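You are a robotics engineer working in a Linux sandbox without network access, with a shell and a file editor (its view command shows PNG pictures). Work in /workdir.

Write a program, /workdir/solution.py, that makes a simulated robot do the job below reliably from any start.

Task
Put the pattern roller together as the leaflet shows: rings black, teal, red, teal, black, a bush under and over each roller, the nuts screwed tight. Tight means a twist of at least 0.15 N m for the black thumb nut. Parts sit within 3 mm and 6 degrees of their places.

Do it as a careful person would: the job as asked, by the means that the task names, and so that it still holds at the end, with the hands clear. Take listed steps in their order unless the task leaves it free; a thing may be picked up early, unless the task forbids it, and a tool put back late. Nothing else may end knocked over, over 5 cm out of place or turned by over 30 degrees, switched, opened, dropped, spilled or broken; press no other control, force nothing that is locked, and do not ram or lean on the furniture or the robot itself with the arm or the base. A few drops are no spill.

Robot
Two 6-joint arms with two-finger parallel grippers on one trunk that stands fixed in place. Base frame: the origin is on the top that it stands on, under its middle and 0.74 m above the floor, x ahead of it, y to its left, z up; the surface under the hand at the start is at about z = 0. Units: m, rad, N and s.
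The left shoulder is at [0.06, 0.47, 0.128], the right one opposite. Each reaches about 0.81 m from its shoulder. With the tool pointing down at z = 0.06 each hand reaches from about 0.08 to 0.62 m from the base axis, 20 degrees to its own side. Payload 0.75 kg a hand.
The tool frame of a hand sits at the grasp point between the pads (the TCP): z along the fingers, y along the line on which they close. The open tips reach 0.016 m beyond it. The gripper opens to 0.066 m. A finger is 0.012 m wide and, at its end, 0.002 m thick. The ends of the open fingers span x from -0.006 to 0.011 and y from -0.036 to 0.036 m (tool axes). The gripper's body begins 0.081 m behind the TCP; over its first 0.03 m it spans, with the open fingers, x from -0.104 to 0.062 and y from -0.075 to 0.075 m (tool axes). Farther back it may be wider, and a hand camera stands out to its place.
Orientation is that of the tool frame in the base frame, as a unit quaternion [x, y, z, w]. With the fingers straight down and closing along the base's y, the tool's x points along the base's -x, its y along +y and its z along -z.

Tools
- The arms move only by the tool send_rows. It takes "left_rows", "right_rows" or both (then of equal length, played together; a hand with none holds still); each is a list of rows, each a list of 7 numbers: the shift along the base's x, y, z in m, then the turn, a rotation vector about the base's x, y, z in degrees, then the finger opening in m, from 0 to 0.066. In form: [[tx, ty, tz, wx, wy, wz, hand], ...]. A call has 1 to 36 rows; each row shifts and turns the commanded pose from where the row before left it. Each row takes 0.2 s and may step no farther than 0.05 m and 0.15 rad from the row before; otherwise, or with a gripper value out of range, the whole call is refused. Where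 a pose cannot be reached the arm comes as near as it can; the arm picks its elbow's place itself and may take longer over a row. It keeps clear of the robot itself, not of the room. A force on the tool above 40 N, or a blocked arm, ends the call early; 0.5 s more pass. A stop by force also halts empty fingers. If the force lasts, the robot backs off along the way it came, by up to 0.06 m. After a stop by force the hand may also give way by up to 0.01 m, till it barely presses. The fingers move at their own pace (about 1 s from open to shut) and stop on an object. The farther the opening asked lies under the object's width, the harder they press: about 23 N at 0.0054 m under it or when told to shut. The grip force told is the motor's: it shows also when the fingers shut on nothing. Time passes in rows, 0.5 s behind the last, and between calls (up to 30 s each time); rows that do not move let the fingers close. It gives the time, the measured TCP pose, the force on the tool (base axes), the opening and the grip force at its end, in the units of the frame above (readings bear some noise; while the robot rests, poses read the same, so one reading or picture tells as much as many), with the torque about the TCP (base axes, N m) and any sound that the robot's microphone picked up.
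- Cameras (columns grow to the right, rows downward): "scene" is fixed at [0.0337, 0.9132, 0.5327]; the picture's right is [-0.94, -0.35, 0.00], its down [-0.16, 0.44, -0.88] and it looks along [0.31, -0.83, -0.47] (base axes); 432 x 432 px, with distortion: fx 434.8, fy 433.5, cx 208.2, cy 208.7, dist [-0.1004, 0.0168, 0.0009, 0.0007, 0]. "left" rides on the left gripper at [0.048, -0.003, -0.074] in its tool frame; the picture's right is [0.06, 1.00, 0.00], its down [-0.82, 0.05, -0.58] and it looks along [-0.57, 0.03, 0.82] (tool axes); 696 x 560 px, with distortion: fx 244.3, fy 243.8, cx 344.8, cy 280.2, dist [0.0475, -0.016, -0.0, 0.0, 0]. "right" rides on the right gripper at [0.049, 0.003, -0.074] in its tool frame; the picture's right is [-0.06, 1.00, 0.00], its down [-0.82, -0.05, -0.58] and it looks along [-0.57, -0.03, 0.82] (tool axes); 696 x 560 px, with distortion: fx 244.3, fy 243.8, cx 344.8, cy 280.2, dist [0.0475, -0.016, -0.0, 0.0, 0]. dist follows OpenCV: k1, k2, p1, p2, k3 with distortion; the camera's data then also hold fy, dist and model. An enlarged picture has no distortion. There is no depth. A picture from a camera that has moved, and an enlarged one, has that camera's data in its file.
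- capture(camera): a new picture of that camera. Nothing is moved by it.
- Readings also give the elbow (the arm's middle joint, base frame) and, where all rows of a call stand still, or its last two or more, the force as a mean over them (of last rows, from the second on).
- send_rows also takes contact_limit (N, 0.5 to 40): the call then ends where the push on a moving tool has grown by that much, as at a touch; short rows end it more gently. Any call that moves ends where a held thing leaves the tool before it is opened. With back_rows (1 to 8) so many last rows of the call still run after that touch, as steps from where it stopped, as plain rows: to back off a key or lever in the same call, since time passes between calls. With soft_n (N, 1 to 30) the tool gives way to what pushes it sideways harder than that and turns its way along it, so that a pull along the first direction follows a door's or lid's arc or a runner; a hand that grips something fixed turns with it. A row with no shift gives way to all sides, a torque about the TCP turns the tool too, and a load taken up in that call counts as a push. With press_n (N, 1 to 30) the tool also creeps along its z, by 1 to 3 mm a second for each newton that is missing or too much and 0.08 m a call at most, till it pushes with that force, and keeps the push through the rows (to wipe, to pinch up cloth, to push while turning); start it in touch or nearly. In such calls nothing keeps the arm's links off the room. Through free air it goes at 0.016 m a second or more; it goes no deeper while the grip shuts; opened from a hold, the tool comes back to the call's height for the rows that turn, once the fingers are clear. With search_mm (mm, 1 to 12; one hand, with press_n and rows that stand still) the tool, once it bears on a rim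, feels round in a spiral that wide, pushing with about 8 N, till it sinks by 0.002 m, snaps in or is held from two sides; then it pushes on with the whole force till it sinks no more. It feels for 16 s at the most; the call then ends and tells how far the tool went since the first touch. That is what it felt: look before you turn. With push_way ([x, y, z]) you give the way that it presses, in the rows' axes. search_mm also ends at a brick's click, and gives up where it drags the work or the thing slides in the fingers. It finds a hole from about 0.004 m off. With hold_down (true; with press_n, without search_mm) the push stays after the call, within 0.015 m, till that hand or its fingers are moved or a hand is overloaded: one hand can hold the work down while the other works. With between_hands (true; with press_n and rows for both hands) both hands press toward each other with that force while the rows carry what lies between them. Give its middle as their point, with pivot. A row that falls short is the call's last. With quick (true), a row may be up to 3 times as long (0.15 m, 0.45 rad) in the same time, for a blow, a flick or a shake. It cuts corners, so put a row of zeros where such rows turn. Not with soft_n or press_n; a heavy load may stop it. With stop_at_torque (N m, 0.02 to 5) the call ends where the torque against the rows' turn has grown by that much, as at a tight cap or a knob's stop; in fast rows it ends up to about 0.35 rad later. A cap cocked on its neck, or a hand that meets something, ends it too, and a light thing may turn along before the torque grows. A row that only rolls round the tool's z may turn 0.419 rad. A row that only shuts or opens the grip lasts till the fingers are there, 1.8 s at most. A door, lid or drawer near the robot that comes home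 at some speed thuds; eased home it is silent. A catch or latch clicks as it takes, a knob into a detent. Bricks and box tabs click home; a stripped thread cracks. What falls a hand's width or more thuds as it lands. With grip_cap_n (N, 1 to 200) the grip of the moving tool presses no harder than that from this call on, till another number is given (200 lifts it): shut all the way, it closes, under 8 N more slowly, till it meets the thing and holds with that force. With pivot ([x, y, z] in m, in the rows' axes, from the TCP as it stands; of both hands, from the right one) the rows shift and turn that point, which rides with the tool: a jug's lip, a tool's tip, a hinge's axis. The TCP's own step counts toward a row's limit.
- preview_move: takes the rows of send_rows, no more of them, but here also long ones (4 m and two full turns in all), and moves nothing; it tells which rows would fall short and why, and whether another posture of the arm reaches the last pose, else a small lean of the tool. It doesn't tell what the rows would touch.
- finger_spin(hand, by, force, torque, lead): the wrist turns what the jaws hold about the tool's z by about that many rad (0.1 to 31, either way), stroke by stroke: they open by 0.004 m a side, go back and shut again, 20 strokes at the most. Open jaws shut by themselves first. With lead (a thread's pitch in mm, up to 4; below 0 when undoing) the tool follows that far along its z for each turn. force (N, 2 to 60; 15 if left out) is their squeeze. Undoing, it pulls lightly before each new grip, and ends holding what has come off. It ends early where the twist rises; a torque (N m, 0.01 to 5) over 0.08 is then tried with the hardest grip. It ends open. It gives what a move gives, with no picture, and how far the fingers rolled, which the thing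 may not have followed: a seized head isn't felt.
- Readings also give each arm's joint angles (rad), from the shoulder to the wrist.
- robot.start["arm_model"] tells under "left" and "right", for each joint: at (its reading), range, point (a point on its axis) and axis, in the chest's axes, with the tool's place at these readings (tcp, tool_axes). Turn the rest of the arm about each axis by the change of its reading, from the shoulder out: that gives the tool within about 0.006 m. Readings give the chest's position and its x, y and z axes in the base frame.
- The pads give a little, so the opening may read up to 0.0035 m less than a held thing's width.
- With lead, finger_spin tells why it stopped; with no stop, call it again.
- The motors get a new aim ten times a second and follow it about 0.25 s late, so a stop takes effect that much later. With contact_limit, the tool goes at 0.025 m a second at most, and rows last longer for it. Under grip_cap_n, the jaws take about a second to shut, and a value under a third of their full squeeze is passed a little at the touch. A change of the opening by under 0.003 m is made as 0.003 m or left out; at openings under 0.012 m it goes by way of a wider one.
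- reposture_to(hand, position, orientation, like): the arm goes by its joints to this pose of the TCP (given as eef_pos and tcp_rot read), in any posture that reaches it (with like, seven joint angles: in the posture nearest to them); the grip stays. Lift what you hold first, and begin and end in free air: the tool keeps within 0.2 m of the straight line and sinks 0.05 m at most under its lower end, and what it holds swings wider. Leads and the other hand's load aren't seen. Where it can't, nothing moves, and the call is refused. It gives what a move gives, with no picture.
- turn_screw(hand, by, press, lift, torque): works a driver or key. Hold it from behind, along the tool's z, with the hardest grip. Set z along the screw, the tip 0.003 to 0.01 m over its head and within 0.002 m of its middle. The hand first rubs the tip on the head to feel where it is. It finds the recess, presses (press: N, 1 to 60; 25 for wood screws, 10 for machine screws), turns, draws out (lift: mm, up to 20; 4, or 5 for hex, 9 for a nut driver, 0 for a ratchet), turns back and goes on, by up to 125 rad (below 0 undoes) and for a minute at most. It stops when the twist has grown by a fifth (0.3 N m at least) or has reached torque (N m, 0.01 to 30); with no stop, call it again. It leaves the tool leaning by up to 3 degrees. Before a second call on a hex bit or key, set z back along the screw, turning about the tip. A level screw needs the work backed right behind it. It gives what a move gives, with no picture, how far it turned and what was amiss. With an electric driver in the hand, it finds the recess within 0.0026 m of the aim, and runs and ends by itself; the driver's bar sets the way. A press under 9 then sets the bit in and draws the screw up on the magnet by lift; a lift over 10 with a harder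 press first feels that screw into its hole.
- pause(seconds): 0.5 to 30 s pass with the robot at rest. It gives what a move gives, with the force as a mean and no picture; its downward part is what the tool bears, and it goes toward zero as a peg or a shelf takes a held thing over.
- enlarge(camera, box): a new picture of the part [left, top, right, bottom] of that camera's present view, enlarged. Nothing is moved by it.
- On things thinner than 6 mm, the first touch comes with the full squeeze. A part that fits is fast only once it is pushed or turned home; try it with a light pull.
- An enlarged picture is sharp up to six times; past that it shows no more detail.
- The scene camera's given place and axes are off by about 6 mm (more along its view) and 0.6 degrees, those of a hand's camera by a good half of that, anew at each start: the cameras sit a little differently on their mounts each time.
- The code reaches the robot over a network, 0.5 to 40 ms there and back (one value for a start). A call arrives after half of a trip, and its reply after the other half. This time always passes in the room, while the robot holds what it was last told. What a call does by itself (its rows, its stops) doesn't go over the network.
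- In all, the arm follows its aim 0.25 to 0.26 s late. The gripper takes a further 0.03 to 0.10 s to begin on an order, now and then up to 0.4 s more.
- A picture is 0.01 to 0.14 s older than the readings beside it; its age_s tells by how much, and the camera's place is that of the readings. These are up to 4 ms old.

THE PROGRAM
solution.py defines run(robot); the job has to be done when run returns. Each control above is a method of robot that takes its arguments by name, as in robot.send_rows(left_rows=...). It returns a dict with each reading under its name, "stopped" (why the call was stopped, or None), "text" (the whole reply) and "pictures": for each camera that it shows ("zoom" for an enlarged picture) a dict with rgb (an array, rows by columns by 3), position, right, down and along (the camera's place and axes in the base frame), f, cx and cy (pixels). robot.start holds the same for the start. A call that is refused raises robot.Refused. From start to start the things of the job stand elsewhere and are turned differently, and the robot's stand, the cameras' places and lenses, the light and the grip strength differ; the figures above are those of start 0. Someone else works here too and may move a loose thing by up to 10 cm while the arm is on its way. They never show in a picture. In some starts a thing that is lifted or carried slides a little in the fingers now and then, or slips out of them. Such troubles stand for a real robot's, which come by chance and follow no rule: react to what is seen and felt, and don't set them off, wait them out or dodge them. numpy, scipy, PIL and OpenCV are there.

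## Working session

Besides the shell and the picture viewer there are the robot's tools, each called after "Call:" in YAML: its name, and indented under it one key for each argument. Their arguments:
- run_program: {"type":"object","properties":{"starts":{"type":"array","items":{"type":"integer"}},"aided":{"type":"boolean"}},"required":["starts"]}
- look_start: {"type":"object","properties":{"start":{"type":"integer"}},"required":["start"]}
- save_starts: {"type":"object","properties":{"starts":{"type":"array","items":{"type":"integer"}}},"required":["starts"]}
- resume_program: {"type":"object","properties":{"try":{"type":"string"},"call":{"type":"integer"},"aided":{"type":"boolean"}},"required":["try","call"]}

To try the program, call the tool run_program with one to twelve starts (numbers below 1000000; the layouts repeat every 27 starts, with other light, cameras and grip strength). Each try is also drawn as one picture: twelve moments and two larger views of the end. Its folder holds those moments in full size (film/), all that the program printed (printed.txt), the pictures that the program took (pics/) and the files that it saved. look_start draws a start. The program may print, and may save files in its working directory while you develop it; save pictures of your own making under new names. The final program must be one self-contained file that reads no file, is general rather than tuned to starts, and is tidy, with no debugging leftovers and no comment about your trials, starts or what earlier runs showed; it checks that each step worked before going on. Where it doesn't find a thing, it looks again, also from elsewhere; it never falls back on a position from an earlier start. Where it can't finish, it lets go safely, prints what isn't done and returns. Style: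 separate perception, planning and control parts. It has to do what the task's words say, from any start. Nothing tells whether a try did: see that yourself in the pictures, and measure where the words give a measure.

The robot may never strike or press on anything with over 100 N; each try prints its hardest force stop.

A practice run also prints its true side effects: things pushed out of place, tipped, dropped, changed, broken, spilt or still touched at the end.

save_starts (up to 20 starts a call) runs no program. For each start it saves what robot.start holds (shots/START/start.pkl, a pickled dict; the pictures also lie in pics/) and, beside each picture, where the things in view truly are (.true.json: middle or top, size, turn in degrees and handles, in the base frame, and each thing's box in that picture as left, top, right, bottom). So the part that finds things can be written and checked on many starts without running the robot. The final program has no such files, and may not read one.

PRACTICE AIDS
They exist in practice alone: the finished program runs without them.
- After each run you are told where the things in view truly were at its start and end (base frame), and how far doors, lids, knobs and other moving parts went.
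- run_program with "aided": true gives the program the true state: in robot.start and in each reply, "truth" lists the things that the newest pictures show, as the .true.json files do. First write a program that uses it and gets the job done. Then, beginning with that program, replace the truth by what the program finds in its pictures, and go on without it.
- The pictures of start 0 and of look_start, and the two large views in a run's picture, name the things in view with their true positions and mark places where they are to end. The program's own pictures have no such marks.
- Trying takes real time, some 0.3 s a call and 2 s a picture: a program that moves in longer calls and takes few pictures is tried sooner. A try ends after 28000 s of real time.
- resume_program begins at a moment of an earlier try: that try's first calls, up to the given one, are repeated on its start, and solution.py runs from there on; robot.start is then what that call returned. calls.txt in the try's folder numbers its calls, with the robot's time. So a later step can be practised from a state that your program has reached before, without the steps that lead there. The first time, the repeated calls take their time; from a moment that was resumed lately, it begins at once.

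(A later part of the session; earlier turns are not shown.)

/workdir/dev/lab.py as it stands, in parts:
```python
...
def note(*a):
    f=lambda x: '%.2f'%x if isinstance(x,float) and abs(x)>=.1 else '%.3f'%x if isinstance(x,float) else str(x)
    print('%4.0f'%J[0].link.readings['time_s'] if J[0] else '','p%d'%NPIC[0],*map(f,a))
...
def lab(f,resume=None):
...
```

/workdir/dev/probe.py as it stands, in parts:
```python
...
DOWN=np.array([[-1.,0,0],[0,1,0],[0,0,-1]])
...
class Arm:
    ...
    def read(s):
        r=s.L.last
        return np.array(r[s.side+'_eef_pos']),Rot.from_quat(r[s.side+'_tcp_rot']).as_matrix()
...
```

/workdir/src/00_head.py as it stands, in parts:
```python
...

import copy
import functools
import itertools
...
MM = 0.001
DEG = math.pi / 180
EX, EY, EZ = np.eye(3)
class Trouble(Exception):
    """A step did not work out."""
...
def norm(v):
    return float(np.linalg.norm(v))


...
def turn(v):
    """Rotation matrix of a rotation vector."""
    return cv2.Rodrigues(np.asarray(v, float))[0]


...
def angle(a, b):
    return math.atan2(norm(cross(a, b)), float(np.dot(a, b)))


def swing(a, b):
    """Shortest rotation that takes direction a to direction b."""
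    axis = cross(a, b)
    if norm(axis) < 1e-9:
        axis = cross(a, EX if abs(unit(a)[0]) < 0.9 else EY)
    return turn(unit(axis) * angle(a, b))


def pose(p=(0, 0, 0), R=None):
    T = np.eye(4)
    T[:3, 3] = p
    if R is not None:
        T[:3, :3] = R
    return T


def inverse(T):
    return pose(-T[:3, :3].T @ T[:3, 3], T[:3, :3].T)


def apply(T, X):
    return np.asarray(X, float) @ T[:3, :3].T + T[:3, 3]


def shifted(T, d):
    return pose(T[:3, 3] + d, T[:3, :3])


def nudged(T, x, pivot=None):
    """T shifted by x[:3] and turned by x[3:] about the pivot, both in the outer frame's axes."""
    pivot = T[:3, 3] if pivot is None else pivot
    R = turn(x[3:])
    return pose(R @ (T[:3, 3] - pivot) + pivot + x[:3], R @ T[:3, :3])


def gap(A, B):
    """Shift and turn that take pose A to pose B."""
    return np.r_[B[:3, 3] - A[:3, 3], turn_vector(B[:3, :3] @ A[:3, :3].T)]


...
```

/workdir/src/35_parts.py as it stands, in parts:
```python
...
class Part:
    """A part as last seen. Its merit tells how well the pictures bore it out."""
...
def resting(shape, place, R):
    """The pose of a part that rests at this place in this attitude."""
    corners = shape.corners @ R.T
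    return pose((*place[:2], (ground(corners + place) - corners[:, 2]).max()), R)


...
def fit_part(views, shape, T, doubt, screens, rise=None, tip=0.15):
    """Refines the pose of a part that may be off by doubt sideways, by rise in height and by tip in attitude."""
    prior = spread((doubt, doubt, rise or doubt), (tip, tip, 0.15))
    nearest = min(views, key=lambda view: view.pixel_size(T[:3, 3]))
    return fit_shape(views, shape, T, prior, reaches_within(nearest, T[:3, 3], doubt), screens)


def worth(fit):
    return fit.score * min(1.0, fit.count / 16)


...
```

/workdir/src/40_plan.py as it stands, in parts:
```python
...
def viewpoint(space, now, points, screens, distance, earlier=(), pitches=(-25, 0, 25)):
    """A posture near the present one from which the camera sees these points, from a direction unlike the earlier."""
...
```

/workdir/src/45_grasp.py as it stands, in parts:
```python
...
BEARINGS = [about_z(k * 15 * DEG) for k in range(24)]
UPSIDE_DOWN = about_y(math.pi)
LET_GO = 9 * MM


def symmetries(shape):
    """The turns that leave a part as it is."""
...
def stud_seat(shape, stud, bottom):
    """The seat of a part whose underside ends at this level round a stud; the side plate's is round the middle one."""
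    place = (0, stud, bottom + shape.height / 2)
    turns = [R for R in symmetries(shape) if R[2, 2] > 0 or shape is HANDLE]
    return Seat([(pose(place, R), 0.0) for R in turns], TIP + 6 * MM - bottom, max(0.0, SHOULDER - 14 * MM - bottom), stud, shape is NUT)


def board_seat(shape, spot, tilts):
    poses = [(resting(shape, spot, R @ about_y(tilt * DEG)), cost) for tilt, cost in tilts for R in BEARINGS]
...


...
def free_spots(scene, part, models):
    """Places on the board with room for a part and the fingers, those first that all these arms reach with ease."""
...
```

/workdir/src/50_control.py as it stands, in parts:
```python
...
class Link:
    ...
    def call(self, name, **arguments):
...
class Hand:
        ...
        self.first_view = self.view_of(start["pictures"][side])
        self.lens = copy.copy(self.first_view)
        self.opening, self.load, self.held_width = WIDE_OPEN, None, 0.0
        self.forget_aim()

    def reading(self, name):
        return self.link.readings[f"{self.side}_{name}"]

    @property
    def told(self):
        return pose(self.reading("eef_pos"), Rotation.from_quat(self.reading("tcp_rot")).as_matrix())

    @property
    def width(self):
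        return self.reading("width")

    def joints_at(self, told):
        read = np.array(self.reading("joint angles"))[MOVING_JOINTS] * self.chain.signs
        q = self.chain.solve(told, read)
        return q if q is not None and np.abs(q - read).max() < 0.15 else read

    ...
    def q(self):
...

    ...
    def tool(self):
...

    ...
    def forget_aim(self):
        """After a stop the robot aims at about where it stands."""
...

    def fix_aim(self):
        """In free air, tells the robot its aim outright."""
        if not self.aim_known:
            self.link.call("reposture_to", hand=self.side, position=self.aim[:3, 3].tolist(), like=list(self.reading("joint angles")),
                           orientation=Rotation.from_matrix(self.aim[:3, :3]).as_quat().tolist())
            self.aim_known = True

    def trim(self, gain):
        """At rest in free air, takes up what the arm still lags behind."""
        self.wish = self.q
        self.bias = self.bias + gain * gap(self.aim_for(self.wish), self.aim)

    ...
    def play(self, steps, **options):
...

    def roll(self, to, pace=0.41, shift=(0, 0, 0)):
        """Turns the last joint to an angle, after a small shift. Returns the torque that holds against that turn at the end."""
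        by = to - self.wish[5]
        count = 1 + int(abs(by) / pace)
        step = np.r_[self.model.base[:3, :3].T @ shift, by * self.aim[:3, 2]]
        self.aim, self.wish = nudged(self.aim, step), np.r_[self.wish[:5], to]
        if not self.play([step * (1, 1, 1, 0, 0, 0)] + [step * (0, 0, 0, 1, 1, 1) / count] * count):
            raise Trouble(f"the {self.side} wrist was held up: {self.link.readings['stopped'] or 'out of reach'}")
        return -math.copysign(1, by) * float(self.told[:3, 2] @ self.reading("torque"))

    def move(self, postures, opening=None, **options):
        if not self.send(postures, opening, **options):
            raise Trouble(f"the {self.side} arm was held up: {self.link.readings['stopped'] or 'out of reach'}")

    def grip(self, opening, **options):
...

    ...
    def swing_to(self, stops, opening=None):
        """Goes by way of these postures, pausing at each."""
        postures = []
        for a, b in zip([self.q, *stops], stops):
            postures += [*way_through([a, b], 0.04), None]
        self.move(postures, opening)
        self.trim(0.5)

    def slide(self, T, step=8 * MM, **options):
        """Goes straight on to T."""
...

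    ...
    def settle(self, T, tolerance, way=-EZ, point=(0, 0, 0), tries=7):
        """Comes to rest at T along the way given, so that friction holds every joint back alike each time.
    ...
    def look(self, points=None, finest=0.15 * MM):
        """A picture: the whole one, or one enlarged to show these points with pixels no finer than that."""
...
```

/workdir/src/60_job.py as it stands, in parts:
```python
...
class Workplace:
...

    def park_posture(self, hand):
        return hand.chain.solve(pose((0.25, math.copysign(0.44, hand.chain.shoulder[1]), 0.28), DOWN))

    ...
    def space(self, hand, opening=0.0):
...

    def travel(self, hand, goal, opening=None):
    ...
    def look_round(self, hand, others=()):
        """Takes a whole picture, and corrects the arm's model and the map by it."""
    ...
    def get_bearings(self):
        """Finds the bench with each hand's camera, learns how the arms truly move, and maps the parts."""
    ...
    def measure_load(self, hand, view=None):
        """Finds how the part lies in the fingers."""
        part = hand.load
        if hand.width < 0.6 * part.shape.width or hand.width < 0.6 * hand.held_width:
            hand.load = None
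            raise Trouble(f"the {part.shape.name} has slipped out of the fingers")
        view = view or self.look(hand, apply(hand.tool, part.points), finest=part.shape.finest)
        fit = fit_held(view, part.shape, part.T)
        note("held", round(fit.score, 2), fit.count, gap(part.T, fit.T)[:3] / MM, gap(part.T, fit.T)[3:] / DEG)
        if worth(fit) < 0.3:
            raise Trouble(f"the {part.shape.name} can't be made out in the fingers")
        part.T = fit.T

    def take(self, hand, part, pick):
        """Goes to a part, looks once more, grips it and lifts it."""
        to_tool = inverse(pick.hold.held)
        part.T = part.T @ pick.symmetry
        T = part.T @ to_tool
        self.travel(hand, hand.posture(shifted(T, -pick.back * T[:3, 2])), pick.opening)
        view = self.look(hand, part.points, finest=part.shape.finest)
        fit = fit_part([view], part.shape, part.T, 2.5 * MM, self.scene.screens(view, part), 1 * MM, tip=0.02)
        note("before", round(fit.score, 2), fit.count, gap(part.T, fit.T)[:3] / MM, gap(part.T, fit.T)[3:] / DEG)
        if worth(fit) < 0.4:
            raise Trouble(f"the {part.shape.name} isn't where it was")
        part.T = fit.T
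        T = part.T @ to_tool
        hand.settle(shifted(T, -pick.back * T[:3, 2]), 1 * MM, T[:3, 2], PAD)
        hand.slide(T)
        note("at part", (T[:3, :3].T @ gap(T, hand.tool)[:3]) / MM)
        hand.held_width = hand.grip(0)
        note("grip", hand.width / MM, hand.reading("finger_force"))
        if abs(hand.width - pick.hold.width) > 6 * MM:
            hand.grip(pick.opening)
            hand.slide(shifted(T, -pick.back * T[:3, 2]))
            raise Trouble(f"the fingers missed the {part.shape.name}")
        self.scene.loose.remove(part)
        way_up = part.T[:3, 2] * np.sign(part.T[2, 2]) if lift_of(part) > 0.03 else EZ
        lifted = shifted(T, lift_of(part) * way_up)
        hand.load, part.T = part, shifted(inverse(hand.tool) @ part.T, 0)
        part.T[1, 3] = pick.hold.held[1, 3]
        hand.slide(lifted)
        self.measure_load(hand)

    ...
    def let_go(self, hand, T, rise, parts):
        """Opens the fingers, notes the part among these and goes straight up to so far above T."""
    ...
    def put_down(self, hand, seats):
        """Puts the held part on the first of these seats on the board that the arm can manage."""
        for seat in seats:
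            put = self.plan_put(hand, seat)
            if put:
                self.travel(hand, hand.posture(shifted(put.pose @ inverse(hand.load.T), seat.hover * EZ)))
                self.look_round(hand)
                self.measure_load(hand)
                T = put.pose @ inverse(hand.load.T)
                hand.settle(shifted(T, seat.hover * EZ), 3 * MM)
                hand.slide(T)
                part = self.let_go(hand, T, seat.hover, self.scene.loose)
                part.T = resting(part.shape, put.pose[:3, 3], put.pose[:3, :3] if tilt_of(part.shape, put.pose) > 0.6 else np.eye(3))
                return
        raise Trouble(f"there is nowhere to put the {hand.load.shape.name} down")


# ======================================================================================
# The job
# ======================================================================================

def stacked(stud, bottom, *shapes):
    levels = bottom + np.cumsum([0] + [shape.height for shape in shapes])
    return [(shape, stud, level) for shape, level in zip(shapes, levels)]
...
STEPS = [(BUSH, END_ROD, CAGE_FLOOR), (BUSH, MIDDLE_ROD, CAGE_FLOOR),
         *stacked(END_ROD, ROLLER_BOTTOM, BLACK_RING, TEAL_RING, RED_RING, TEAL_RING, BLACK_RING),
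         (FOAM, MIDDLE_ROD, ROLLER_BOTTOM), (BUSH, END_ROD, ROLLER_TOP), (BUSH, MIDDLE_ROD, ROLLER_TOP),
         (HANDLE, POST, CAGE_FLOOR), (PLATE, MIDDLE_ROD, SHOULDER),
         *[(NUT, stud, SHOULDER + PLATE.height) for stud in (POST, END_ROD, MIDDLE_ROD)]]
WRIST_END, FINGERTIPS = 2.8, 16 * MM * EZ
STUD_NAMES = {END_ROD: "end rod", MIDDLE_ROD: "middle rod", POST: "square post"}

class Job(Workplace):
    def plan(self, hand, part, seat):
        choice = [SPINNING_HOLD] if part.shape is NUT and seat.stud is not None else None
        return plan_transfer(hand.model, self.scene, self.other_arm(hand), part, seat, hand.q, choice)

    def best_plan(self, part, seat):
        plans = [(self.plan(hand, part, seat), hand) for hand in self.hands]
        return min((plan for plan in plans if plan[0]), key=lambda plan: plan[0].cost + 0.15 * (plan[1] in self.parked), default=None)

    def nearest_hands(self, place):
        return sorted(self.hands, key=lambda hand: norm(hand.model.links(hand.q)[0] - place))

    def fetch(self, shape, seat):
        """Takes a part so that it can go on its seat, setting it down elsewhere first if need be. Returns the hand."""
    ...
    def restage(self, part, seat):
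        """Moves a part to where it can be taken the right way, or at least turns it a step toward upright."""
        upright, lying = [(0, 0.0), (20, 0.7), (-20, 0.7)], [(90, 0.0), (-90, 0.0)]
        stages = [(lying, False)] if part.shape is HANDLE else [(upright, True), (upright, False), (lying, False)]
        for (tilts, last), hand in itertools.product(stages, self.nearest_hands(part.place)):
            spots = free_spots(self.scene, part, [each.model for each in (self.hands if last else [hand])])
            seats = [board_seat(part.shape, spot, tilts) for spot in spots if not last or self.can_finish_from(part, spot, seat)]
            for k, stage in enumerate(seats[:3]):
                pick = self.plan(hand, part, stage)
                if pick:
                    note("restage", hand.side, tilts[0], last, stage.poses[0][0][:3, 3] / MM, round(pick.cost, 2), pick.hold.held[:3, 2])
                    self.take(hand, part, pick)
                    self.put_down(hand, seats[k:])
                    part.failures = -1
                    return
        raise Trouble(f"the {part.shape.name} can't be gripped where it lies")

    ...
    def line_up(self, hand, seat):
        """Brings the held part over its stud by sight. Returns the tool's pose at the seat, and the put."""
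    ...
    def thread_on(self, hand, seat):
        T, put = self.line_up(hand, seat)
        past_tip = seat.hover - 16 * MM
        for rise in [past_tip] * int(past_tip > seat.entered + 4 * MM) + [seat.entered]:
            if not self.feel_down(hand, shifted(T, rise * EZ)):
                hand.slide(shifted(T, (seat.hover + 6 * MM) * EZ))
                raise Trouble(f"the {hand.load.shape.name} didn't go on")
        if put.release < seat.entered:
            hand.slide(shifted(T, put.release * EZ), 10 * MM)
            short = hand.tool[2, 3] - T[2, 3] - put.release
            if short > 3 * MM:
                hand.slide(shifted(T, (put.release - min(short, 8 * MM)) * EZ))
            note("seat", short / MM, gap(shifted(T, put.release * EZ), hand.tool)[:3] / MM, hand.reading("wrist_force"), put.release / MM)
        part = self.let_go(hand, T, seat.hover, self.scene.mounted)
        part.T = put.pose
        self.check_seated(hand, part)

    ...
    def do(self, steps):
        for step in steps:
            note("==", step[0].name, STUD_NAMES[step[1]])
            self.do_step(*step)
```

```bash
cd /workdir; python - <<'E'
import re
p='src/50_control.py'; s=open(p).read()
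old=s[s.index("    def fix_aim(self):"):s.index("    def trim(self")]
s=s.replace(old,'''    def fix_aim(self):
        """In free air, tells the robot its aim outright. Where it refuses, the next chance is taken."""
        if not self.aim_known:
            with contextlib.suppress(Trouble):
                self.link.call("reposture_to", hand=self.side, position=self.aim[:3, 3].tolist(), like=list(self.reading("joint angles")),
                               orientation=Rotation.from_matrix(self.aim[:3, :3]).as_quat().tolist())
                self.aim_known = True

''')
old=s[s.index("    def roll(self"):s.index("    def move(self")]
s=s.replace(old,'''    def roll(self, to, pace=0.41):
        """Turns the last joint to an angle. Returns the torque that holds against that turn at the end."""
        by = to - self.wish[5]
        count, step = 1 + int(abs(by) / pace), np.r_[0, 0, 0, by * self.aim[:3, 2]]
        self.aim, self.wish = nudged(self.aim, step), np.r_[self.wish[:5], to]
        if not self.play([step / count] * count):
            raise Trouble(f"the {self.side} wrist was held up: {self.link.readings['stopped'] or 'out of reach'}")
        return -math.copysign(1, by) * float(self.told[:3, 2] @ self.reading("torque"))

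''')
s=s.replace('''        self.move(postures, opening)
        self.trim(0.5)
''','''        self.move(postures, opening)
        self.fix_aim()
        self.trim(0.5)
''')
open(p,'w').write(s)
p='src/00_head.py'; s=open(p).read()
s=s.replace("import copy\n","import contextlib\nimport copy\n"); open(p,'w').write(s)

p='src/60_job.py'; s=open(p).read()
old=s[s.index("        part = self.let_go(hand, T, seat.hover, self.scene.mounted)"):]
s=s.replace(old,'''        self.let_go(hand, T, seat.hover, self.scene.mounted).T = put.pose

    def check_seated(self, hand, part):
        """Makes sure that a part sits where it belongs, if need be from other sides."""
        eyes = []
        for _ in range(3):
            if eyes:
                screens = self.scene.screens(without=part)
                self.travel(hand, viewpoint(self.space(hand, WIDE_OPEN), hand.q, part.points, screens, 0.08, eyes), WIDE_OPEN)
                self.look_round(hand)
            view = self.look(hand, part.points, finest=part.shape.finest)
            eyes.append(view.eye)
            fit = fit_part([view], part.shape, part.T, 2.5 * MM, self.scene.screens(view, part), tip=0.03)
            note("seated", round(fit.score, 2), fit.count, gap(part.T, fit.T)[:3] / MM, gap(part.T, fit.T)[3:] / DEG)
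            if worth(fit) > 0.45 and norm(fit.T[:3, 3] - part.place) < 4.5 * MM:
                return
        self.give_up_on(part)
        raise Trouble(f"the {part.shape.name} isn't on its seat")

    def give_up_on(self, part):
        self.scene.mounted.remove(part)
        self.note_lost(part.shape, part.place)

    def start_nut(self, hand, seat):
        """Presses the held nut on its stud and gives it the first turn. Returns where the fingertips belong for more."""
        T, put = self.line_up(hand, seat)
        part, tips = hand.load, apply(T @ hand.load.T, (4 * MM - NUT.height / 2) * EZ)
        hand.slide(shifted(T, 2 * MM * EZ), 3 * MM)
        note("on stud", (apply(hand.tool, FINGERTIPS) - tips) / MM, hand.reading("wrist_force"), hand.q[5])
        hand.load, part.T = None, put.pose
        self.scene.mounted.append(part)
        twist = hand.roll(WRIST_END, 0.25)
        note("started", (apply(hand.tool, FINGERTIPS) - tips) / MM, twist)
        return tips

    def return_to_nut(self, hand, part):
        """Brings the fingers round a nut that is on its stud. Returns where the fingertips belong."""
        tips = part.place + (4 * MM - NUT.height / 2) * EZ
        poses = [shifted(pose(tips, R @ DOWN), FINGERTIPS + 25 * MM * EZ) for R in BEARINGS]
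        postures = [q for q in map(hand.model.solve, poses) if q is not None]
        if not postures:
            raise Trouble(f"the {hand.side} hand can't reach the nut")
        self.travel(hand, min(postures, key=lambda q: abs(q[5] + WRIST_END)), NUT.width + LET_GO)
        self.look_round(hand)
        view = self.look(hand, part.points, finest=NUT.finest)
        fit = fit_part([view], NUT, shifted(part.T, 3 * MM * EZ), 3 * MM, self.scene.screens(view, part), tip=0.05)
        note("nut again", round(fit.score, 2), fit.count, gap(part.T, fit.T)[:3] / MM)
        if worth(fit) < 0.4:
            self.give_up_on(part)
            raise Trouble("the thumb nut isn't on its stud")
        tips = tips + (fit.T[:3, 3] - part.place) * (0.5, 0.5, 0)
        T = pose(tips + FINGERTIPS, swing(hand.tool[:3, 2], -EZ) @ hand.tool[:3, :3])
        hand.settle(shifted(T, 25 * MM * EZ), 1 * MM)
        hand.slide(T)
        return tips

    def tighten(self, hand, part, tips, quick_strokes):
        """Turns a nut stroke by stroke, after the quick ones in short steps, till it holds well against the twist asked."""
        free = []
        for stroke in range(12):
            hand.grip(NUT.width + LET_GO)
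            free.append(hand.roll(-WRIST_END))
            miss = tips - apply(hand.tool, FINGERTIPS)
            if norm(miss) > 1.5 * MM:
                hand.trim(0.7)
                hand.slide(shifted(hand.tool, miss))
            note("stroke", stroke, miss / MM, (tips - apply(hand.tool, FINGERTIPS)) / MM, free[-1])
            if abs(hand.grip(0) - NUT.width) > 6 * MM:
                raise Trouble("the fingers missed the thumb nut")
            twists = [0.0] * 4
            while hand.wish[5] < WRIST_END:
                step = 2 * WRIST_END if stroke < quick_strokes else 0.4 if twists[-1] < 0.07 else 0.1
                twists.append(hand.roll(min(WRIST_END, hand.wish[5] + step)) - np.median(free))
                if np.mean(twists[-2:]) > 2 * TIGHT or np.mean(twists[-4:]) > 1.5 * TIGHT:
                    note("tight", (np.array(twists[4:]) * 100).astype(int), hand.wish[5], hand.q[5], hand.width / MM, (tips - apply(hand.tool, FINGERTIPS)) / MM)
                    return
            note("turned", (np.array(twists[4:]) * 100).astype(int), hand.width / MM, (tips - apply(hand.tool, FINGERTIPS)) / MM)
        raise Trouble("the thumb nut doesn't get tight")

    def screw_on(self, hand, seat, started):
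        tips = self.return_to_nut(hand, self.scene.mounted[-1]) if started else self.start_nut(hand, seat)
        try:
            self.tighten(hand, self.scene.mounted[-1], tips, 0 if started else 4)
        finally:
            hand.grip(NUT.width + LET_GO)
            hand.trim(0.5)
            hand.slide(shifted(hand.tool, 25 * MM * EZ))

    def do_step(self, shape, stud, bottom):
        seat, before, hand = stud_seat(shape, stud, bottom), len(self.scene.mounted), None
        for _ in range(10):
            try:
                started = len(self.scene.mounted) > before
                if not started:
                    hand = self.holder() or self.fetch(shape, seat)
                if shape is NUT:
                    self.screw_on(hand, seat, started)
                elif not started:
                    self.thread_on(hand, seat)
                return self.check_seated(hand, self.scene.mounted[-1])
            except Trouble as trouble:
                print(f"{shape.name}, {STUD_NAMES[stud]}: {trouble}")
                self.recover()
        raise Trouble(f"the {shape.name} isn't on the {STUD_NAMES[stud]}")

    def recover(self):
        """Notes a part that has left the fingers, and sets one down that has failed twice as it is held."""
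        hand = self.holder()
        if hand and not hand.has_load:
            self.note_lost(hand.load.shape, hand.tool[:3, 3])
            hand.load = None
        elif hand:
            hand.load.failures += 1
            if hand.load.failures > 1:
                with contextlib.suppress(Trouble):
                    self.set_aside(hand)

    def do(self, steps):
        for step in steps:
            note("==", step[0].name, STUD_NAMES[step[1]])
            self.do_step(*step)

    def withdraw(self):
        """Sets down what is still held, and takes both hands clear."""
        for hand in sorted(self.hands, key=lambda hand: hand in self.parked):
            for action in (self.set_aside,) * bool(hand.load and hand.has_load) + (self.park,):
                try:
                    action(hand)
                except Trouble as trouble:
                    print(f"Withdrawing the {hand.side} hand: {trouble}")


def run(robot):
    job = Job(robot)
    try:
        job.get_bearings()
        job.do(STEPS)
        print("The pattern roller is assembled.")
    except Trouble as trouble:
        missing = ", ".join(f"{shape.name} ({STUD_NAMES[stud]})" for shape, stud, _ in STEPS[job.steps_done:])
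        print(f"Stopped because {trouble}. Not done: {missing}.")
    job.withdraw()
''')
s=s.replace('''            self.do_step(*step)

    def withdraw''','''            self.do_step(*step)
            self.steps_done += 1

    def withdraw''')
s=s.replace('''class Job(Workplace):
''','''class Job(Workplace):
    steps_done = 0

''')
s=s.replace("WRIST_END, FINGERTIPS = 2.8, 16 * MM * EZ","WRIST_END, FINGERTIPS, TIGHT = 2.8, 16 * MM * EZ, 0.15")
s=s.replace('''        if hand.width < 0.6 * part.shape.width or hand.width < 0.6 * hand.held_width:
            hand.load = None
            raise''','''        if not hand.has_load:
            raise''')
s=s.replace('''    def park_posture(self, hand):''','''    def holder(self):
        return next((hand for hand in self.hands if hand.load), None)

    def note_lost(self, shape, place):
        """Marks where to begin the search for a part."""
        self.scene.loose.append(Part(shape, resting(shape, place, np.eye(3)), 0.0))

    def park_posture(self, hand):''')
s=s.replace('''        hand.load, part.T = part, shifted(inverse(hand.tool) @ part.T, 0)
''','''        hand.load, part.T, part.failures = part, inverse(hand.tool) @ part.T, 0
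''')
s=s.replace('''        raise Trouble(f"there is nowhere to put the {hand.load.shape.name} down")
''','''        raise Trouble(f"there is nowhere to put the {hand.load.shape.name} down")

    def set_aside(self, hand):
        """Puts the held part down on the board, upright if it can."""
        part = hand.load
        spots = free_spots(self.scene, part, [hand.model])
        ways = [LYING] if part.shape is HANDLE else [UPRIGHT, LYING]
        self.put_down(hand, [board_seat(part.shape, spot, tilts) for tilts in ways for spot in spots[:4]])
''')
s=s.replace('''        upright, lying = [(0, 0.0), (20, 0.7), (-20, 0.7)], [(90, 0.0), (-90, 0.0)]
        stages = [(lying, False)] if part.shape is HANDLE else [(upright, True), (upright, False), (lying, False)]
''','''        stages = [(LYING, False)] if part.shape is HANDLE else [(UPRIGHT, True), (UPRIGHT, False), (LYING, False)]
''')
open(p,'w').write(s)
p='src/45_grasp.py'; s=open(p).read()
s=s.replace("LET_GO = 9 * MM\n","LET_GO = 9 * MM\n# Tilts in degrees at which a part may be put on the board, each with a cost\nUPRIGHT, LYING = [(0, 0.0), (20, 0.7), (-20, 0.7)], [(90, 0.0), (-90, 0.0)]\n")
open(p,'w').write(s)
p='src/50_control.py'; s=open(p).read()
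s=s.replace('''    def joints_at(self''','''    @property
    def has_load(self):
        return self.load is not None and self.width > 0.6 * self.held_width

    def joints_at(self''')
open(p,'w').write(s)
E
cat > solution.py <<'E'
import sys; sys.path.insert(0,'/workdir/dev')
from lab import *
def main(job):
    for h in job.hands: h.forget_aim()
    job.do(STEPS[12:]); job.withdraw()
run=lab(main,('017_start2',12))
E
python -c "import solution"
```

```text
(no output)
```

Call:
resume_program:
  try: "017_start2"
  call: 416

```text
start 2: the program ran to its end; ended at 1170 s after 323 calls; force stops 0; side effects: none; picture: runs/027_start2/film.png
truly, at the start (base frame, m): white bush middle [0.448, -0.064, 0.019], turned -67.0 degrees; white bush middle [0.436, 0.283, 0.019], turned 14.0 degrees; white bush middle [0.488, 0.43, 0.019], turned -170.0 degrees; white bush middle [0.438, 0.326, 0.019], turned -4.0 degrees; foam feed roller middle [0.469, -0.128, 0.062], turned -15.0 degrees; black stripe ring middle [0.283, 0.448, 0.018], turned -113.0 degrees; teal dot ring middle [0.227, 0.186, 0.023], turned 163.0 degrees; red leaf ring middle [0.341, 0.338, 0.032], turned -113.0 degrees; teal dot ring middle [0.176, 0.328, 0.019], turned -152.0 degrees; black stripe ring middle [0.38, 0.177, 0.021], turned 161.0 degrees; roller handle middle [0.265, -0.277, 0.07], turned -90.0 degrees; blue side plate middle [0.455, 0.04, 0.029], turned -90.0 degrees; black thumb nut middle [0.452, -0.396, 0.024], turned 47.0 degrees; black thumb nut middle [0.318, -0.176, 0.024], turned 2.0 degrees; black thumb nut middle [0.209, -0.29, 0.024], turned -119.0 degrees; roller cage middle [0.33, 0.04, 0.094], turned -90.0 degrees
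truly, at the end (base frame, m): foam feed roller middle [0.331, 0.04, 0.098], turned 45.0 degrees; black stripe ring middle [0.331, 0.093, 0.139], turned 102.0 degrees; teal dot ring middle [0.331, 0.094, 0.124], turned 148.0 degrees; red leaf ring middle [0.331, 0.093, 0.098], turned -175.0 degrees; teal dot ring middle [0.331, 0.094, 0.071], turned 17.0 degrees; black stripe ring middle [0.331, 0.094, 0.057], turned 149.0 degrees; roller handle middle [0.33, -0.073, 0.098], turned -90.0 degrees; blue side plate middle [0.33, 0.04, 0.159], turned -90.0 degrees; black thumb nut middle [0.33, 0.093, 0.172], turned 154.0 degrees; black thumb nut middle [0.33, -0.013, 0.173], turned 99.0 degrees; black thumb nut middle [0.33, 0.04, 0.173], turned -8.0 degrees; cork block middle [0.35, -0.49, 0.014], turned 0.0 degrees; putty tub middle [0.345, -0.575, 0.019], turned -90.0 degrees; chalk box middle [0.35, -0.658, 0.011], turned 0.0 degrees; green t-shirt middle [0.106, -0.715, 0.042], its own corners (two of the hem, then the upper outer ends) [[-0.017, -0.717, 0.004], [0.121, -0.695, 0.001], [0.014, -0.841, 0.002], [0.033, -0.653, 0.001]], the middle of its top edge [0.235, -0.745, 0.004], 13% lying open; red scrap tray middle [0.155, 0.735, 0.018], turned -90.0 degrees
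```

```bash
cd /workdir; cut -c1-170 runs/027_start2/out.txt; ls runs/027_start2
```

```text
 718 p0 == thumb nut square post
 718 p0 step 12 call 416 cpu 1
 724 p2 examine thumb nut [(0.74, 1), (0.73, 3), (0.52, 40), (0.41, 77), (0.41, 77)] [ 122.5 -436.    28.1]
 729 p4 examine thumb nut [(0.75, 5), (0.74, 6), (0.62, 41), (0.43, 76), (0.36, 78)] [ 122.5 -436.8   25.8]
 729 p4 plan right 0.020 [ 0.  0. -1.] 0.037 0.022
 733 p5 before 0.73 75 [ 0.7 -0.5  1.3] [-0.1 -0.1 -1.3]
 736 p5 at part [ 0.  -1.   2.1]
 737 p5 grip 0.000 25.90
thumb nut, square post: the fingers missed the thumb nut
 744 p7 examine thumb nut [(0.79, 6), (0.78, 6), (0.71, 78), (0.69, 79), (0.59, 95)] [ -12.2 -217.    25.3]
 750 p9 examine thumb nut [(0.79, 5), (0.79, 5), (0.57, 79), (0.55, 81), (0.51, 95)] [ -12.  -217.7   26.8]
 750 p9 plan right 0.050 [ 0.  0. -1.] 0.037 0.022
 757 p10 before 0.80 75 [-0.2 -0.6  0.3] [-0.1 -0.4  3.4]
 760 p10 at part [-0.4  1.7  0.4]
 761 p10 grip 23.00 33.00
 762 p11 held 0.83 43 [-0.4 -0.1  1.8] [0.4 0.4 0.1]
 771 p13 held 0.63 63 [ 0.1  0.1 -0.1] [ 0.2  0.3 -0.1]
 771 p13 cage 0.67 69 [-0.4 -0.9  0.8] [-0.  -0.1 -0. ]
 779 p13 settled 0.36 [-0.4 -0.  -0.1]
 781 p13 on stud [1.1 0.1 7.2] [10.4, 17.8, 8.2] -2.64
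 786 p13 started [0.2 0.4 6.2] 0.17
 791 p13 stroke 0 [  1.2   2.  -11.1] [-0.5 -0.4  2.6] 0.13
 796 p13 turned [24] 22.80 [-0.8 -0.7  2.6]
 801 p13 stroke 1 [-6.9  1.4  2.1] [ 3.6 -2.5  2.4] 0.27
 805 p13 turned [4] 22.80 [2.2 0.9 1.8]
 810 p13 stroke 2 [ 5.5 -1.2 -0.4] [ 1.5 -0.7  1.9] 0.10
 815 p13 turned [11] 21.40 [-0.5 -0.6  2.6]
 820 p13 stroke 3 [-0.9 -0.8  1.4] [0.5 1.2 2.5] 0.13
 825 p13 turned [5 6] 21.60 [0.7 0.5 0.9]
 830 p13 stroke 4 [ 1.2  3.  -1.4] [ 0.8 -2.8  1.2] 0.087
 844 p13 tight [ 0  0  1 -2  1 -1 -3 -3 -3  0 17 20 29 22 10 49] 2.11 2.08 21.80 [ 0.2 -3.7  1.7]
 846 p14 seated 0.57 77 [0.1 0.8 4.8] [ 0.2 -0.  -1. ]
 850 p16 seated 0.72 80 [-1.2 -0.2  3.8] [ 0.4 -1.5  0.3]
 850 p16 == thumb nut end rod
 850 p16 step 13 call 506 cpu 3
thumb nut, end rod: the thumb nut isn't where it was
thumb nut, end rod: the thumb nut isn't where it was
 858 p20 examine thumb nut [(0.8, 2), (0.78, 0), (0.52, 157), (0.5, 155), (0.48, 151)] [ 159.5 -353.9   28.9]
 862 p22 examine thumb nut [(0.81, 5), (0.8, 5), (0.44, 160), (0.43, 149), (0.42, 159)] [ 160.9 -353.8   26.4]
 862 p22 restage right (0, 0.0) True [-120.  -40.   24.] 0.060 [-0.2  0.  -1. ]
 866 p23 before 0.82 76 [ 0.  -0.1  0.3] [ 0.1 -0.1  3.3]
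 868 p23 at part [ 0.1 -0.3  0. ]
 870 p23 grip 22.30 32.60
 871 p24 held 0.89 41 [-1.1 -0.2  2.6] [ 0.3 -0.9 -0.1]
 876 p26 held 0.87 41 [ 0.   0.1 -0. ] [ 0.   0.9 -0.2]
 882 p26 left [ 2.1 -1.  -2.4]
 896 p28 examine thumb nut [(0.77, 3), (0.77, 2), (0.47, 109), (0.46, 108), (0.44, 80)] [-117.9  -38.5   28.1]
 899 p30 examine thumb nut [(0.78, 5), (0.77, 2), (0.48, 74), (0.4, 111), (0.39, 110)] [-117.7  -39.1   25.5]
 899 p30 plan left 0.030 [ 0.  0. -1.] 0.037 0.022
 904 p31 before 0.77 76 [-0.8 -0.7  1.4] [-0.2  0.2 -1. ]
 913 p31 at part [ 0.3  0.3 -1.1]
 914 p31 grip 23.00 32.70
 915 p32 held 0.80 49 [-0.4  0.2  1.2] [-0.   2.7 -0.2]
 919 p34 held 0.70 62 [ 0.5 -0.  -0.4] [-0.6 -2.2  0.1]
 919 p34 cage 0.49 31 [0.2 0.9 0.3] [ 0.1 -0.  -0. ]
 928 p34 settled 0.50 [0.  0.2 0.1]
 930 p34 on stud [-0.6  0.2  8. ] [8.5, -9.8, 7.7] -2.66
 935 p34 started [-1.8 -0.5  7.2] 0.15
 940 p34 stroke 0 [ 3.5 -0.8 -6. ] [-0.3 -0.3  1.9] 0.12
 944 p34 turned [36] 21.10 [-1.6  0.5  1.7]
 950 p34 stroke 1 [4.2 6.1 0.9] [4.5 5.9 1. ] 0.64
thumb nut, end rod: the fingers missed the thumb nut
 959 p36 nut again 0.52 70 [ 0.5 -0.4  8.1]
 966 p36 stroke 0 [ 1.8  1.9 -0.8] [-0.5 -0.2 -0.2] 0.14
 978 p36 turned [-1  0  0  0  0  0  0 -2  1  4  3  0 -1  0  1] 22.60 [-0.2 -0.8  0.5]
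 982 p36 stroke 1 [-0.  -1.4 -0.6] [-0.  -1.4 -0.6] 0.14
 994 p36 turned [-2  0  0  1  2  3  4  2  0  0 -3 -1  3  1] 22.80 [-0.5 -0.6  0. ]
 999 p36 stroke 2 [ 0.1 -2.3 -0.3] [-0.9  1.3 -3.1] 0.12
1011 p36 turned [ 0  0  1  2  0  1  0  1  0 -1 -1  1  0 -4] 23.00 [-1.1  0.9 -2.3]
1016 p36 stroke 3 [-0.3  3.4 -2.2] [ 0.1 -0.4  2.2] 0.059
1027 p36 tight [ 1  2  3  0  0  3  1  4  7  2  4 15 26 35] 1.90 1.88 22.80 [ 0.  -1.4  2.2]
1030 p37 seated 0.34 76 [0.8 0.4 0.7] [ 0.4  0.2 -3.8]
1036 p39 seated 0.61 80 [0.2 1.  2.9] [-0.8 -0.5  0.1]
1036 p39 == thumb nut middle rod
1036 p39 step 14 call 659 cpu 7
1047 p42 examine thumb nut [(0.78, 0), (0.77, 6), (0.44, 109), (0.43, 81), (0.43, 108)] [-120.5 -330.6   26.9]
1052 p44 examine thumb nut [(0.79, 6), (0.79, 5), (0.46, 111), (0.45, 84), (0.44, 77)] [-120.7 -330.5   24.9]
1052 p44 restage right (0, 0.0) True [-120.  -40.   24.] 0.060 [-0.2  0.  -1. ]
1055 p45 before 0.81 76 [-0.1  0.3  0.8] [ 0.3 -0.   2.3]
1062 p45 at part [-0.7  0.3 -0.3]
1063 p45 grip 22.80 32.40
1065 p46 held 0.86 43 [-1.2 -0.1  2.5] [-0.1  0.5 -0. ]
1071 p48 held 0.83 44 [-0.1  0.1  0.2] [ 0.3 -0.4  0. ]
1076 p48 left [ 1.   0.3 -3.8]
1088 p50 examine thumb nut [(0.78, 1), (0.78, 1), (0.46, 108), (0.46, 108), (0.44, 74)] [-119.2  -37.7   28. ]
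1092 p52 examine thumb nut [(0.8, 6), (0.79, 6), (0.44, 74), (0.39, 114), (0.36, 108)] [-119.3  -38.    25.8]
1092 p52 plan left 0.030 [ 0.  0. -1.] 0.037 0.022
1096 p53 before 0.79 76 [-0.6  0.2  1.1] [0.2 0.3 1.5]
1099 p53 at part [ 0.5 -0.2  0.7]
1100 p53 grip 22.80 32.60
1101 p54 held 0.82 48 [-0.3 -0.1  1.4] [0.1 0.8 0.2]
1108 p56 held 0.41 61 [-0.7  0.3  1.2] [ 1.1  3.7 -0.4]
1108 p56 cage 0.69 29 [-0.2  1.5  0.3] [ 0.1  0.  -0. ]
1113 p56 settled 0.41 [ 0.   0.  -0.1]
1115 p56 on stud [-0.  -1.6  5.6] [11.7, -18.1, 8.1] -2.71
1120 p56 started [ 0.2 -1.4  5.5] 0.17
1125 p56 stroke 0 [ 2.6 -0.1 -3.8] [-0.4  0.9 -1.8] 0.15
1129 p56 turned [-5] 23.00 [-0.8  0.7  0.3]
1134 p56 stroke 1 [-1.9 -0.2  1.4] [-0.8 -0.6  0.6] 0.11
1139 p56 turned [3] 21.60 [-0.2  0.7  1. ]
1143 p56 stroke 2 [1.3 0.5 0.3] [1.3 0.5 0.3] 0.046
1148 p56 turned [8] 21.60 [-0.1  0.6  0.9]
1153 p56 stroke 3 [ 1.9 -0.6 -4.5] [-1.3  0.4 -0.6] 0.062
1158 p56 tight [32 31] 2.80 2.78 21.60 [-5.1  2.7  0.8]
1160 p57 seated 0.36 73 [-0.   1.   1.6] [-0.2 -0.2  2.6]
1166 p59 seated 0.57 80 [0.1 0.9 3.5] [-0.5  0.1 -0.7]
1170 p59 end cpu 9
calls.txt
film
film.png
first.pkl
log.pkl
out.txt
pics
printed.txt
solution.py
state12.pkl
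state13.pkl
state14.pkl
state_end.pkl
views.pkl
```

View /workdir/runs/027_start2/film.png

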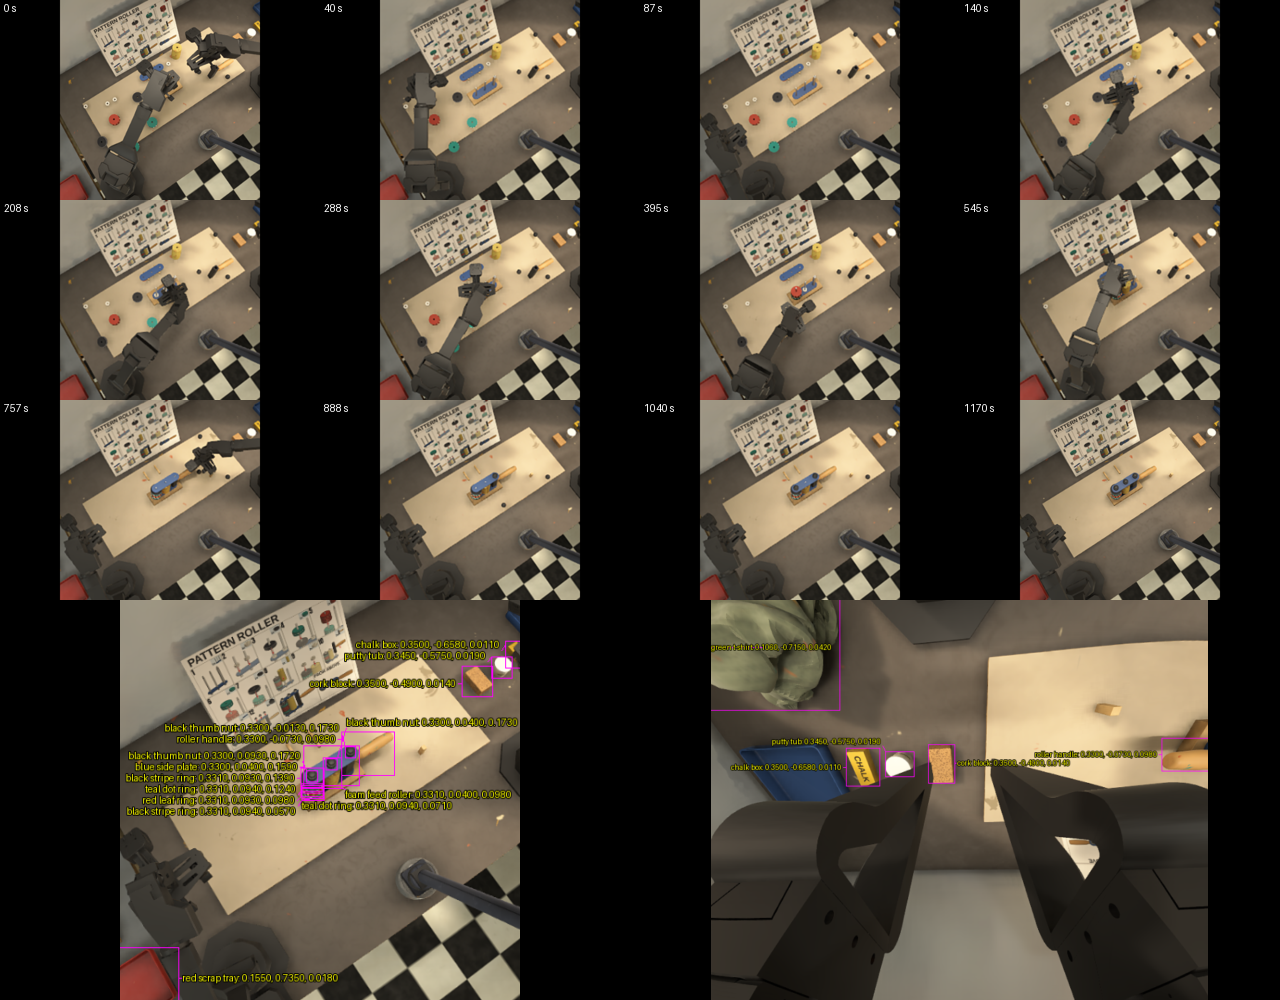

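```bash
cd /workdir; cat dev/calls.py; python dev/calls.py 027 764 826 right | cut -c1-220
```

```text
import sys; sys.path.insert(0,'/workdir/dev')
from lab import *
def calls(run,t0,t1,side):
    run=glob.glob(f'/workdir/runs/{run}*')[0]
    L=pickle.load(open(f'{run}/log.pkl','rb')); ch=pickle.load(open(f'{run}/state_end.pkl','rb'))['hands'][side]['model'].chain; q0=None
    for e in L:
        r=e[2]
        if e[0]=='send_rows' and t0<r['time_s']<t1 and side+'_rows' in e[1]:
            T=pose(r[side+'_eef_pos'],Rotation.from_quat(r[side+'_tcp_rot']).as_matrix()); q=ch.solve(T)
            if q0 is None: q0=q; T0=T
            rows=np.array(e[1][side+'_rows']); print('%.1f'%r['time_s'],len(rows),'sum',rows[:,:3].sum(0)*1e3,'pos',(T[:3,3]-T0[:3,3])*1e3,'dq',(q-q0)*1e3,'F',r[side+'_wrist_force'],r['stopped'] or '',[k for k in r if 'reach' in k] or '')
if __name__=='__main__': calls(sys.argv[1],float(sys.argv[2]),float(sys.argv[3]),sys.argv[4])
770.4 36 sum [-15.9 145.  178. ] pos [0. 0. 0.] dq [0. 0. 0. 0. 0. 0.] F [0.3, 0.6, 3.9]  
771.3 2 sum [  3.4   6.1 -36.4] pos [  3.    5.3 -39.3] dq [ 0.4 80.2 -6.2 -0.7 10.8 -0.3] F [-6.9, -12.5, -3.3]  
773.0 5 sum [18.7  4.4 -0.1] pos [ 19.7  14.3 -45.5] dq [ -20.1  193.1 -186.5    4.3   88.7   -4.9] F [0.8, 4.3, 0.4]  
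774.5 5 sum [-0.6 -0.5 -0. ] pos [ 20.6  13.8 -50.8] dq [ -19.4  184.8 -153.4   -3.3   65.2   -8.8] F [6.5, 11.1, 1.5]  
776.1 5 sum [-0.9 -0.1  3.2] pos [ 19.2  12.6 -48.4] dq [ -19.8  186.9 -165.3    1.1   82.1   -7.8] F [-3.0, -3.7, -6.5]  
777.6 5 sum [-0.1  0.7  1.8] pos [ 18.5  16.9 -45.9] dq [ -16.2  194.  -186.9    5.8   81.    -7.2] F [13.4, 20.8, 7.3]  
779.1 5 sum [ 0.3 -1.9  0.2] pos [ 19.3  14.2 -47.3] dq [ -17.4  191.4 -177.3   -1.7   83.9   -5.9] F [8.6, 16.7, 4.8]  
780.7 5 sum [ -0.3   0.6 -11. ] pos [ 20.   13.8 -50.4] dq [-20.2 153.  -97.    1.2  19.4  -7.9] F [10.4, 17.8, 8.2]  
785.6 22 sum [0. 0. 0.] pos [ 18.9  13.3 -51.4] dq [ -20.3  145.5  -80.     5.    10.4 5413.5] F [-8.2, -13.3, -10.5]  
786.5 1 sum [0. 0. 0.] pos [ 18.7  12.8 -51.3] dq [ -21.   147.   -83.     6.4   15.6 5417.6] F [5.6, 7.5, 1.8]  
790.0 14 sum [0. 0. 0.] pos [ 17.7  11.6 -46.5] dq [ -20.7  144.4  -94.8    7.    30.5 -163.9] F [-1.2, -1.2, 1.3]  
791.1 3 sum [  1.1   2.2 -13.5] pos [ 19.4  14.1 -60.1] dq [ -21.   146.4  -52.2    6.7  -14.  -170.5] F [7.2, 12.7, 8.6]  
792.2 1 sum [0. 0. 0.] pos [ 19.9  13.3 -60.1] dq [ -22.   145.3  -50.2    5.1  -13.5 -169.9] F [-5.2, -9.1, 0.8]  
795.6 14 sum [0. 0. 0.] pos [ 19.6  13.7 -60.1] dq [ -22.5  145.9  -51.1    8.8  -13.7 5405.2] F [-4.3, -7.9, -0.2]  
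796.6 1 sum [0. 0. 0.] pos [ 19.2  12.8 -60. ] dq [ -22.   148.2  -55.7    7.    -4.8 5421.2] F [-9.8, -16.7, -6.6]  
799.9 14 sum [0. 0. 0.] pos [ 25.7  12.2 -59.7] dq [ -32.3  145.8  -52.3    4.7  -21.9 -160.8] F [2.9, 4.8, 3.5]  
801.0 2 sum [-9.3  2.7  6.9] pos [ 15.2  16.2 -59.9] dq [ -11.7  139.   -39.6    5.5  -23.9 -159.9] F [7.3, 9.6, 2.4]  
801.9 1 sum [0. 0. 0.] pos [ 17.   13.  -59.7] dq [ -15.2  141.   -44.1   -1.3  -10.7 -155.3] F [10.6, 13.3, 7.0]  
805.2 14 sum [0. 0. 0.] pos [ 16.4  12.2 -59.4] dq [ -15.4  127.1  -20.3   -0.3  -27.2 5414.7] F [-5.8, -12.2, -4.4]  
806.1 1 sum [0. 0. 0.] pos [ 14.5  13.8 -59.4] dq [ -11.4  128.6  -22.9    1.4  -27.1 5427.5] F [6.0, 7.5, 2.1]  
809.5 14 sum [0. 0. 0.] pos [ 13.3  14.9 -57.1] dq [ -10.   125.7  -25.5    5.7  -27.6 -158.2] F [5.0, 8.4, 3.3]  
810.4 2 sum [ 9.8 -1.2 -5.4] pos [ 17.3  14.5 -59.4] dq [ -16.7  144.7  -51.5    5.2  -11.4 -187.9] F [-12.2, -17.8, -6.9]  
811.3 1 sum [0. 0. 0.] pos [ 19.3  13.3 -59.7] dq [ -20.   143.9  -49.1    2.4  -13.2 -187.4] F [-4.2, -6.3, 0.6]  
814.7 14 sum [0. 0. 0.] pos [ 19.3  13.7 -60.2] dq [ -20.9  149.2  -56.8    5.8   -7.9 5392.4] F [-5.7, -10.6, 0.1]  
815.6 1 sum [0. 0. 0.] pos [ 19.4  13.7 -60.1] dq [ -21.   149.2  -57.2    5.7   -7.9 5409.2] F [-7.8, -14.1, -6.3]  
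818.9 14 sum [0. 0. 0.] pos [ 19.8  14.5 -58.9] dq [ -21.3  151.5  -65.3    6.8   -5.8 -176.8] F [-2.6, -4.0, -0.9]  
819.9 2 sum [-4.3 -2.8  6.1] pos [ 18.5  12.6 -60.1] dq [ -21.8  146.9  -53.     8.8   -4.5 -187.8] F [12.1, 19.1, 5.6]  
820.8 1 sum [0. 0. 0.] pos [ 17.9  12.6 -59.9] dq [ -19.7  144.8  -50.     5.9   -5.8 -186.3] F [6.7, 9.3, 0.9]  
824.1 14 sum [0. 0. 0.] pos [ 18.   12.7 -58.4] dq [ -18.8  139.9  -46.4    3.1  -10.5 5399.6] F [7.8, 11.9, 2.7]  
824.9 1 sum [0. 0. 0.] pos [ 18.   12.6 -58.5] dq [ -18.9  139.1  -44.6    3.1  -11.5 5405.2] F [-1.7, -4.3, -0.8]  
825.9 1 sum [0. 0. 0.] pos [ 18.3  11.1 -58.7] dq [ -21.5  138.6  -43.     5.1   -7.1 5415.7] F [-0.6, -2.6, -4.6]  
```

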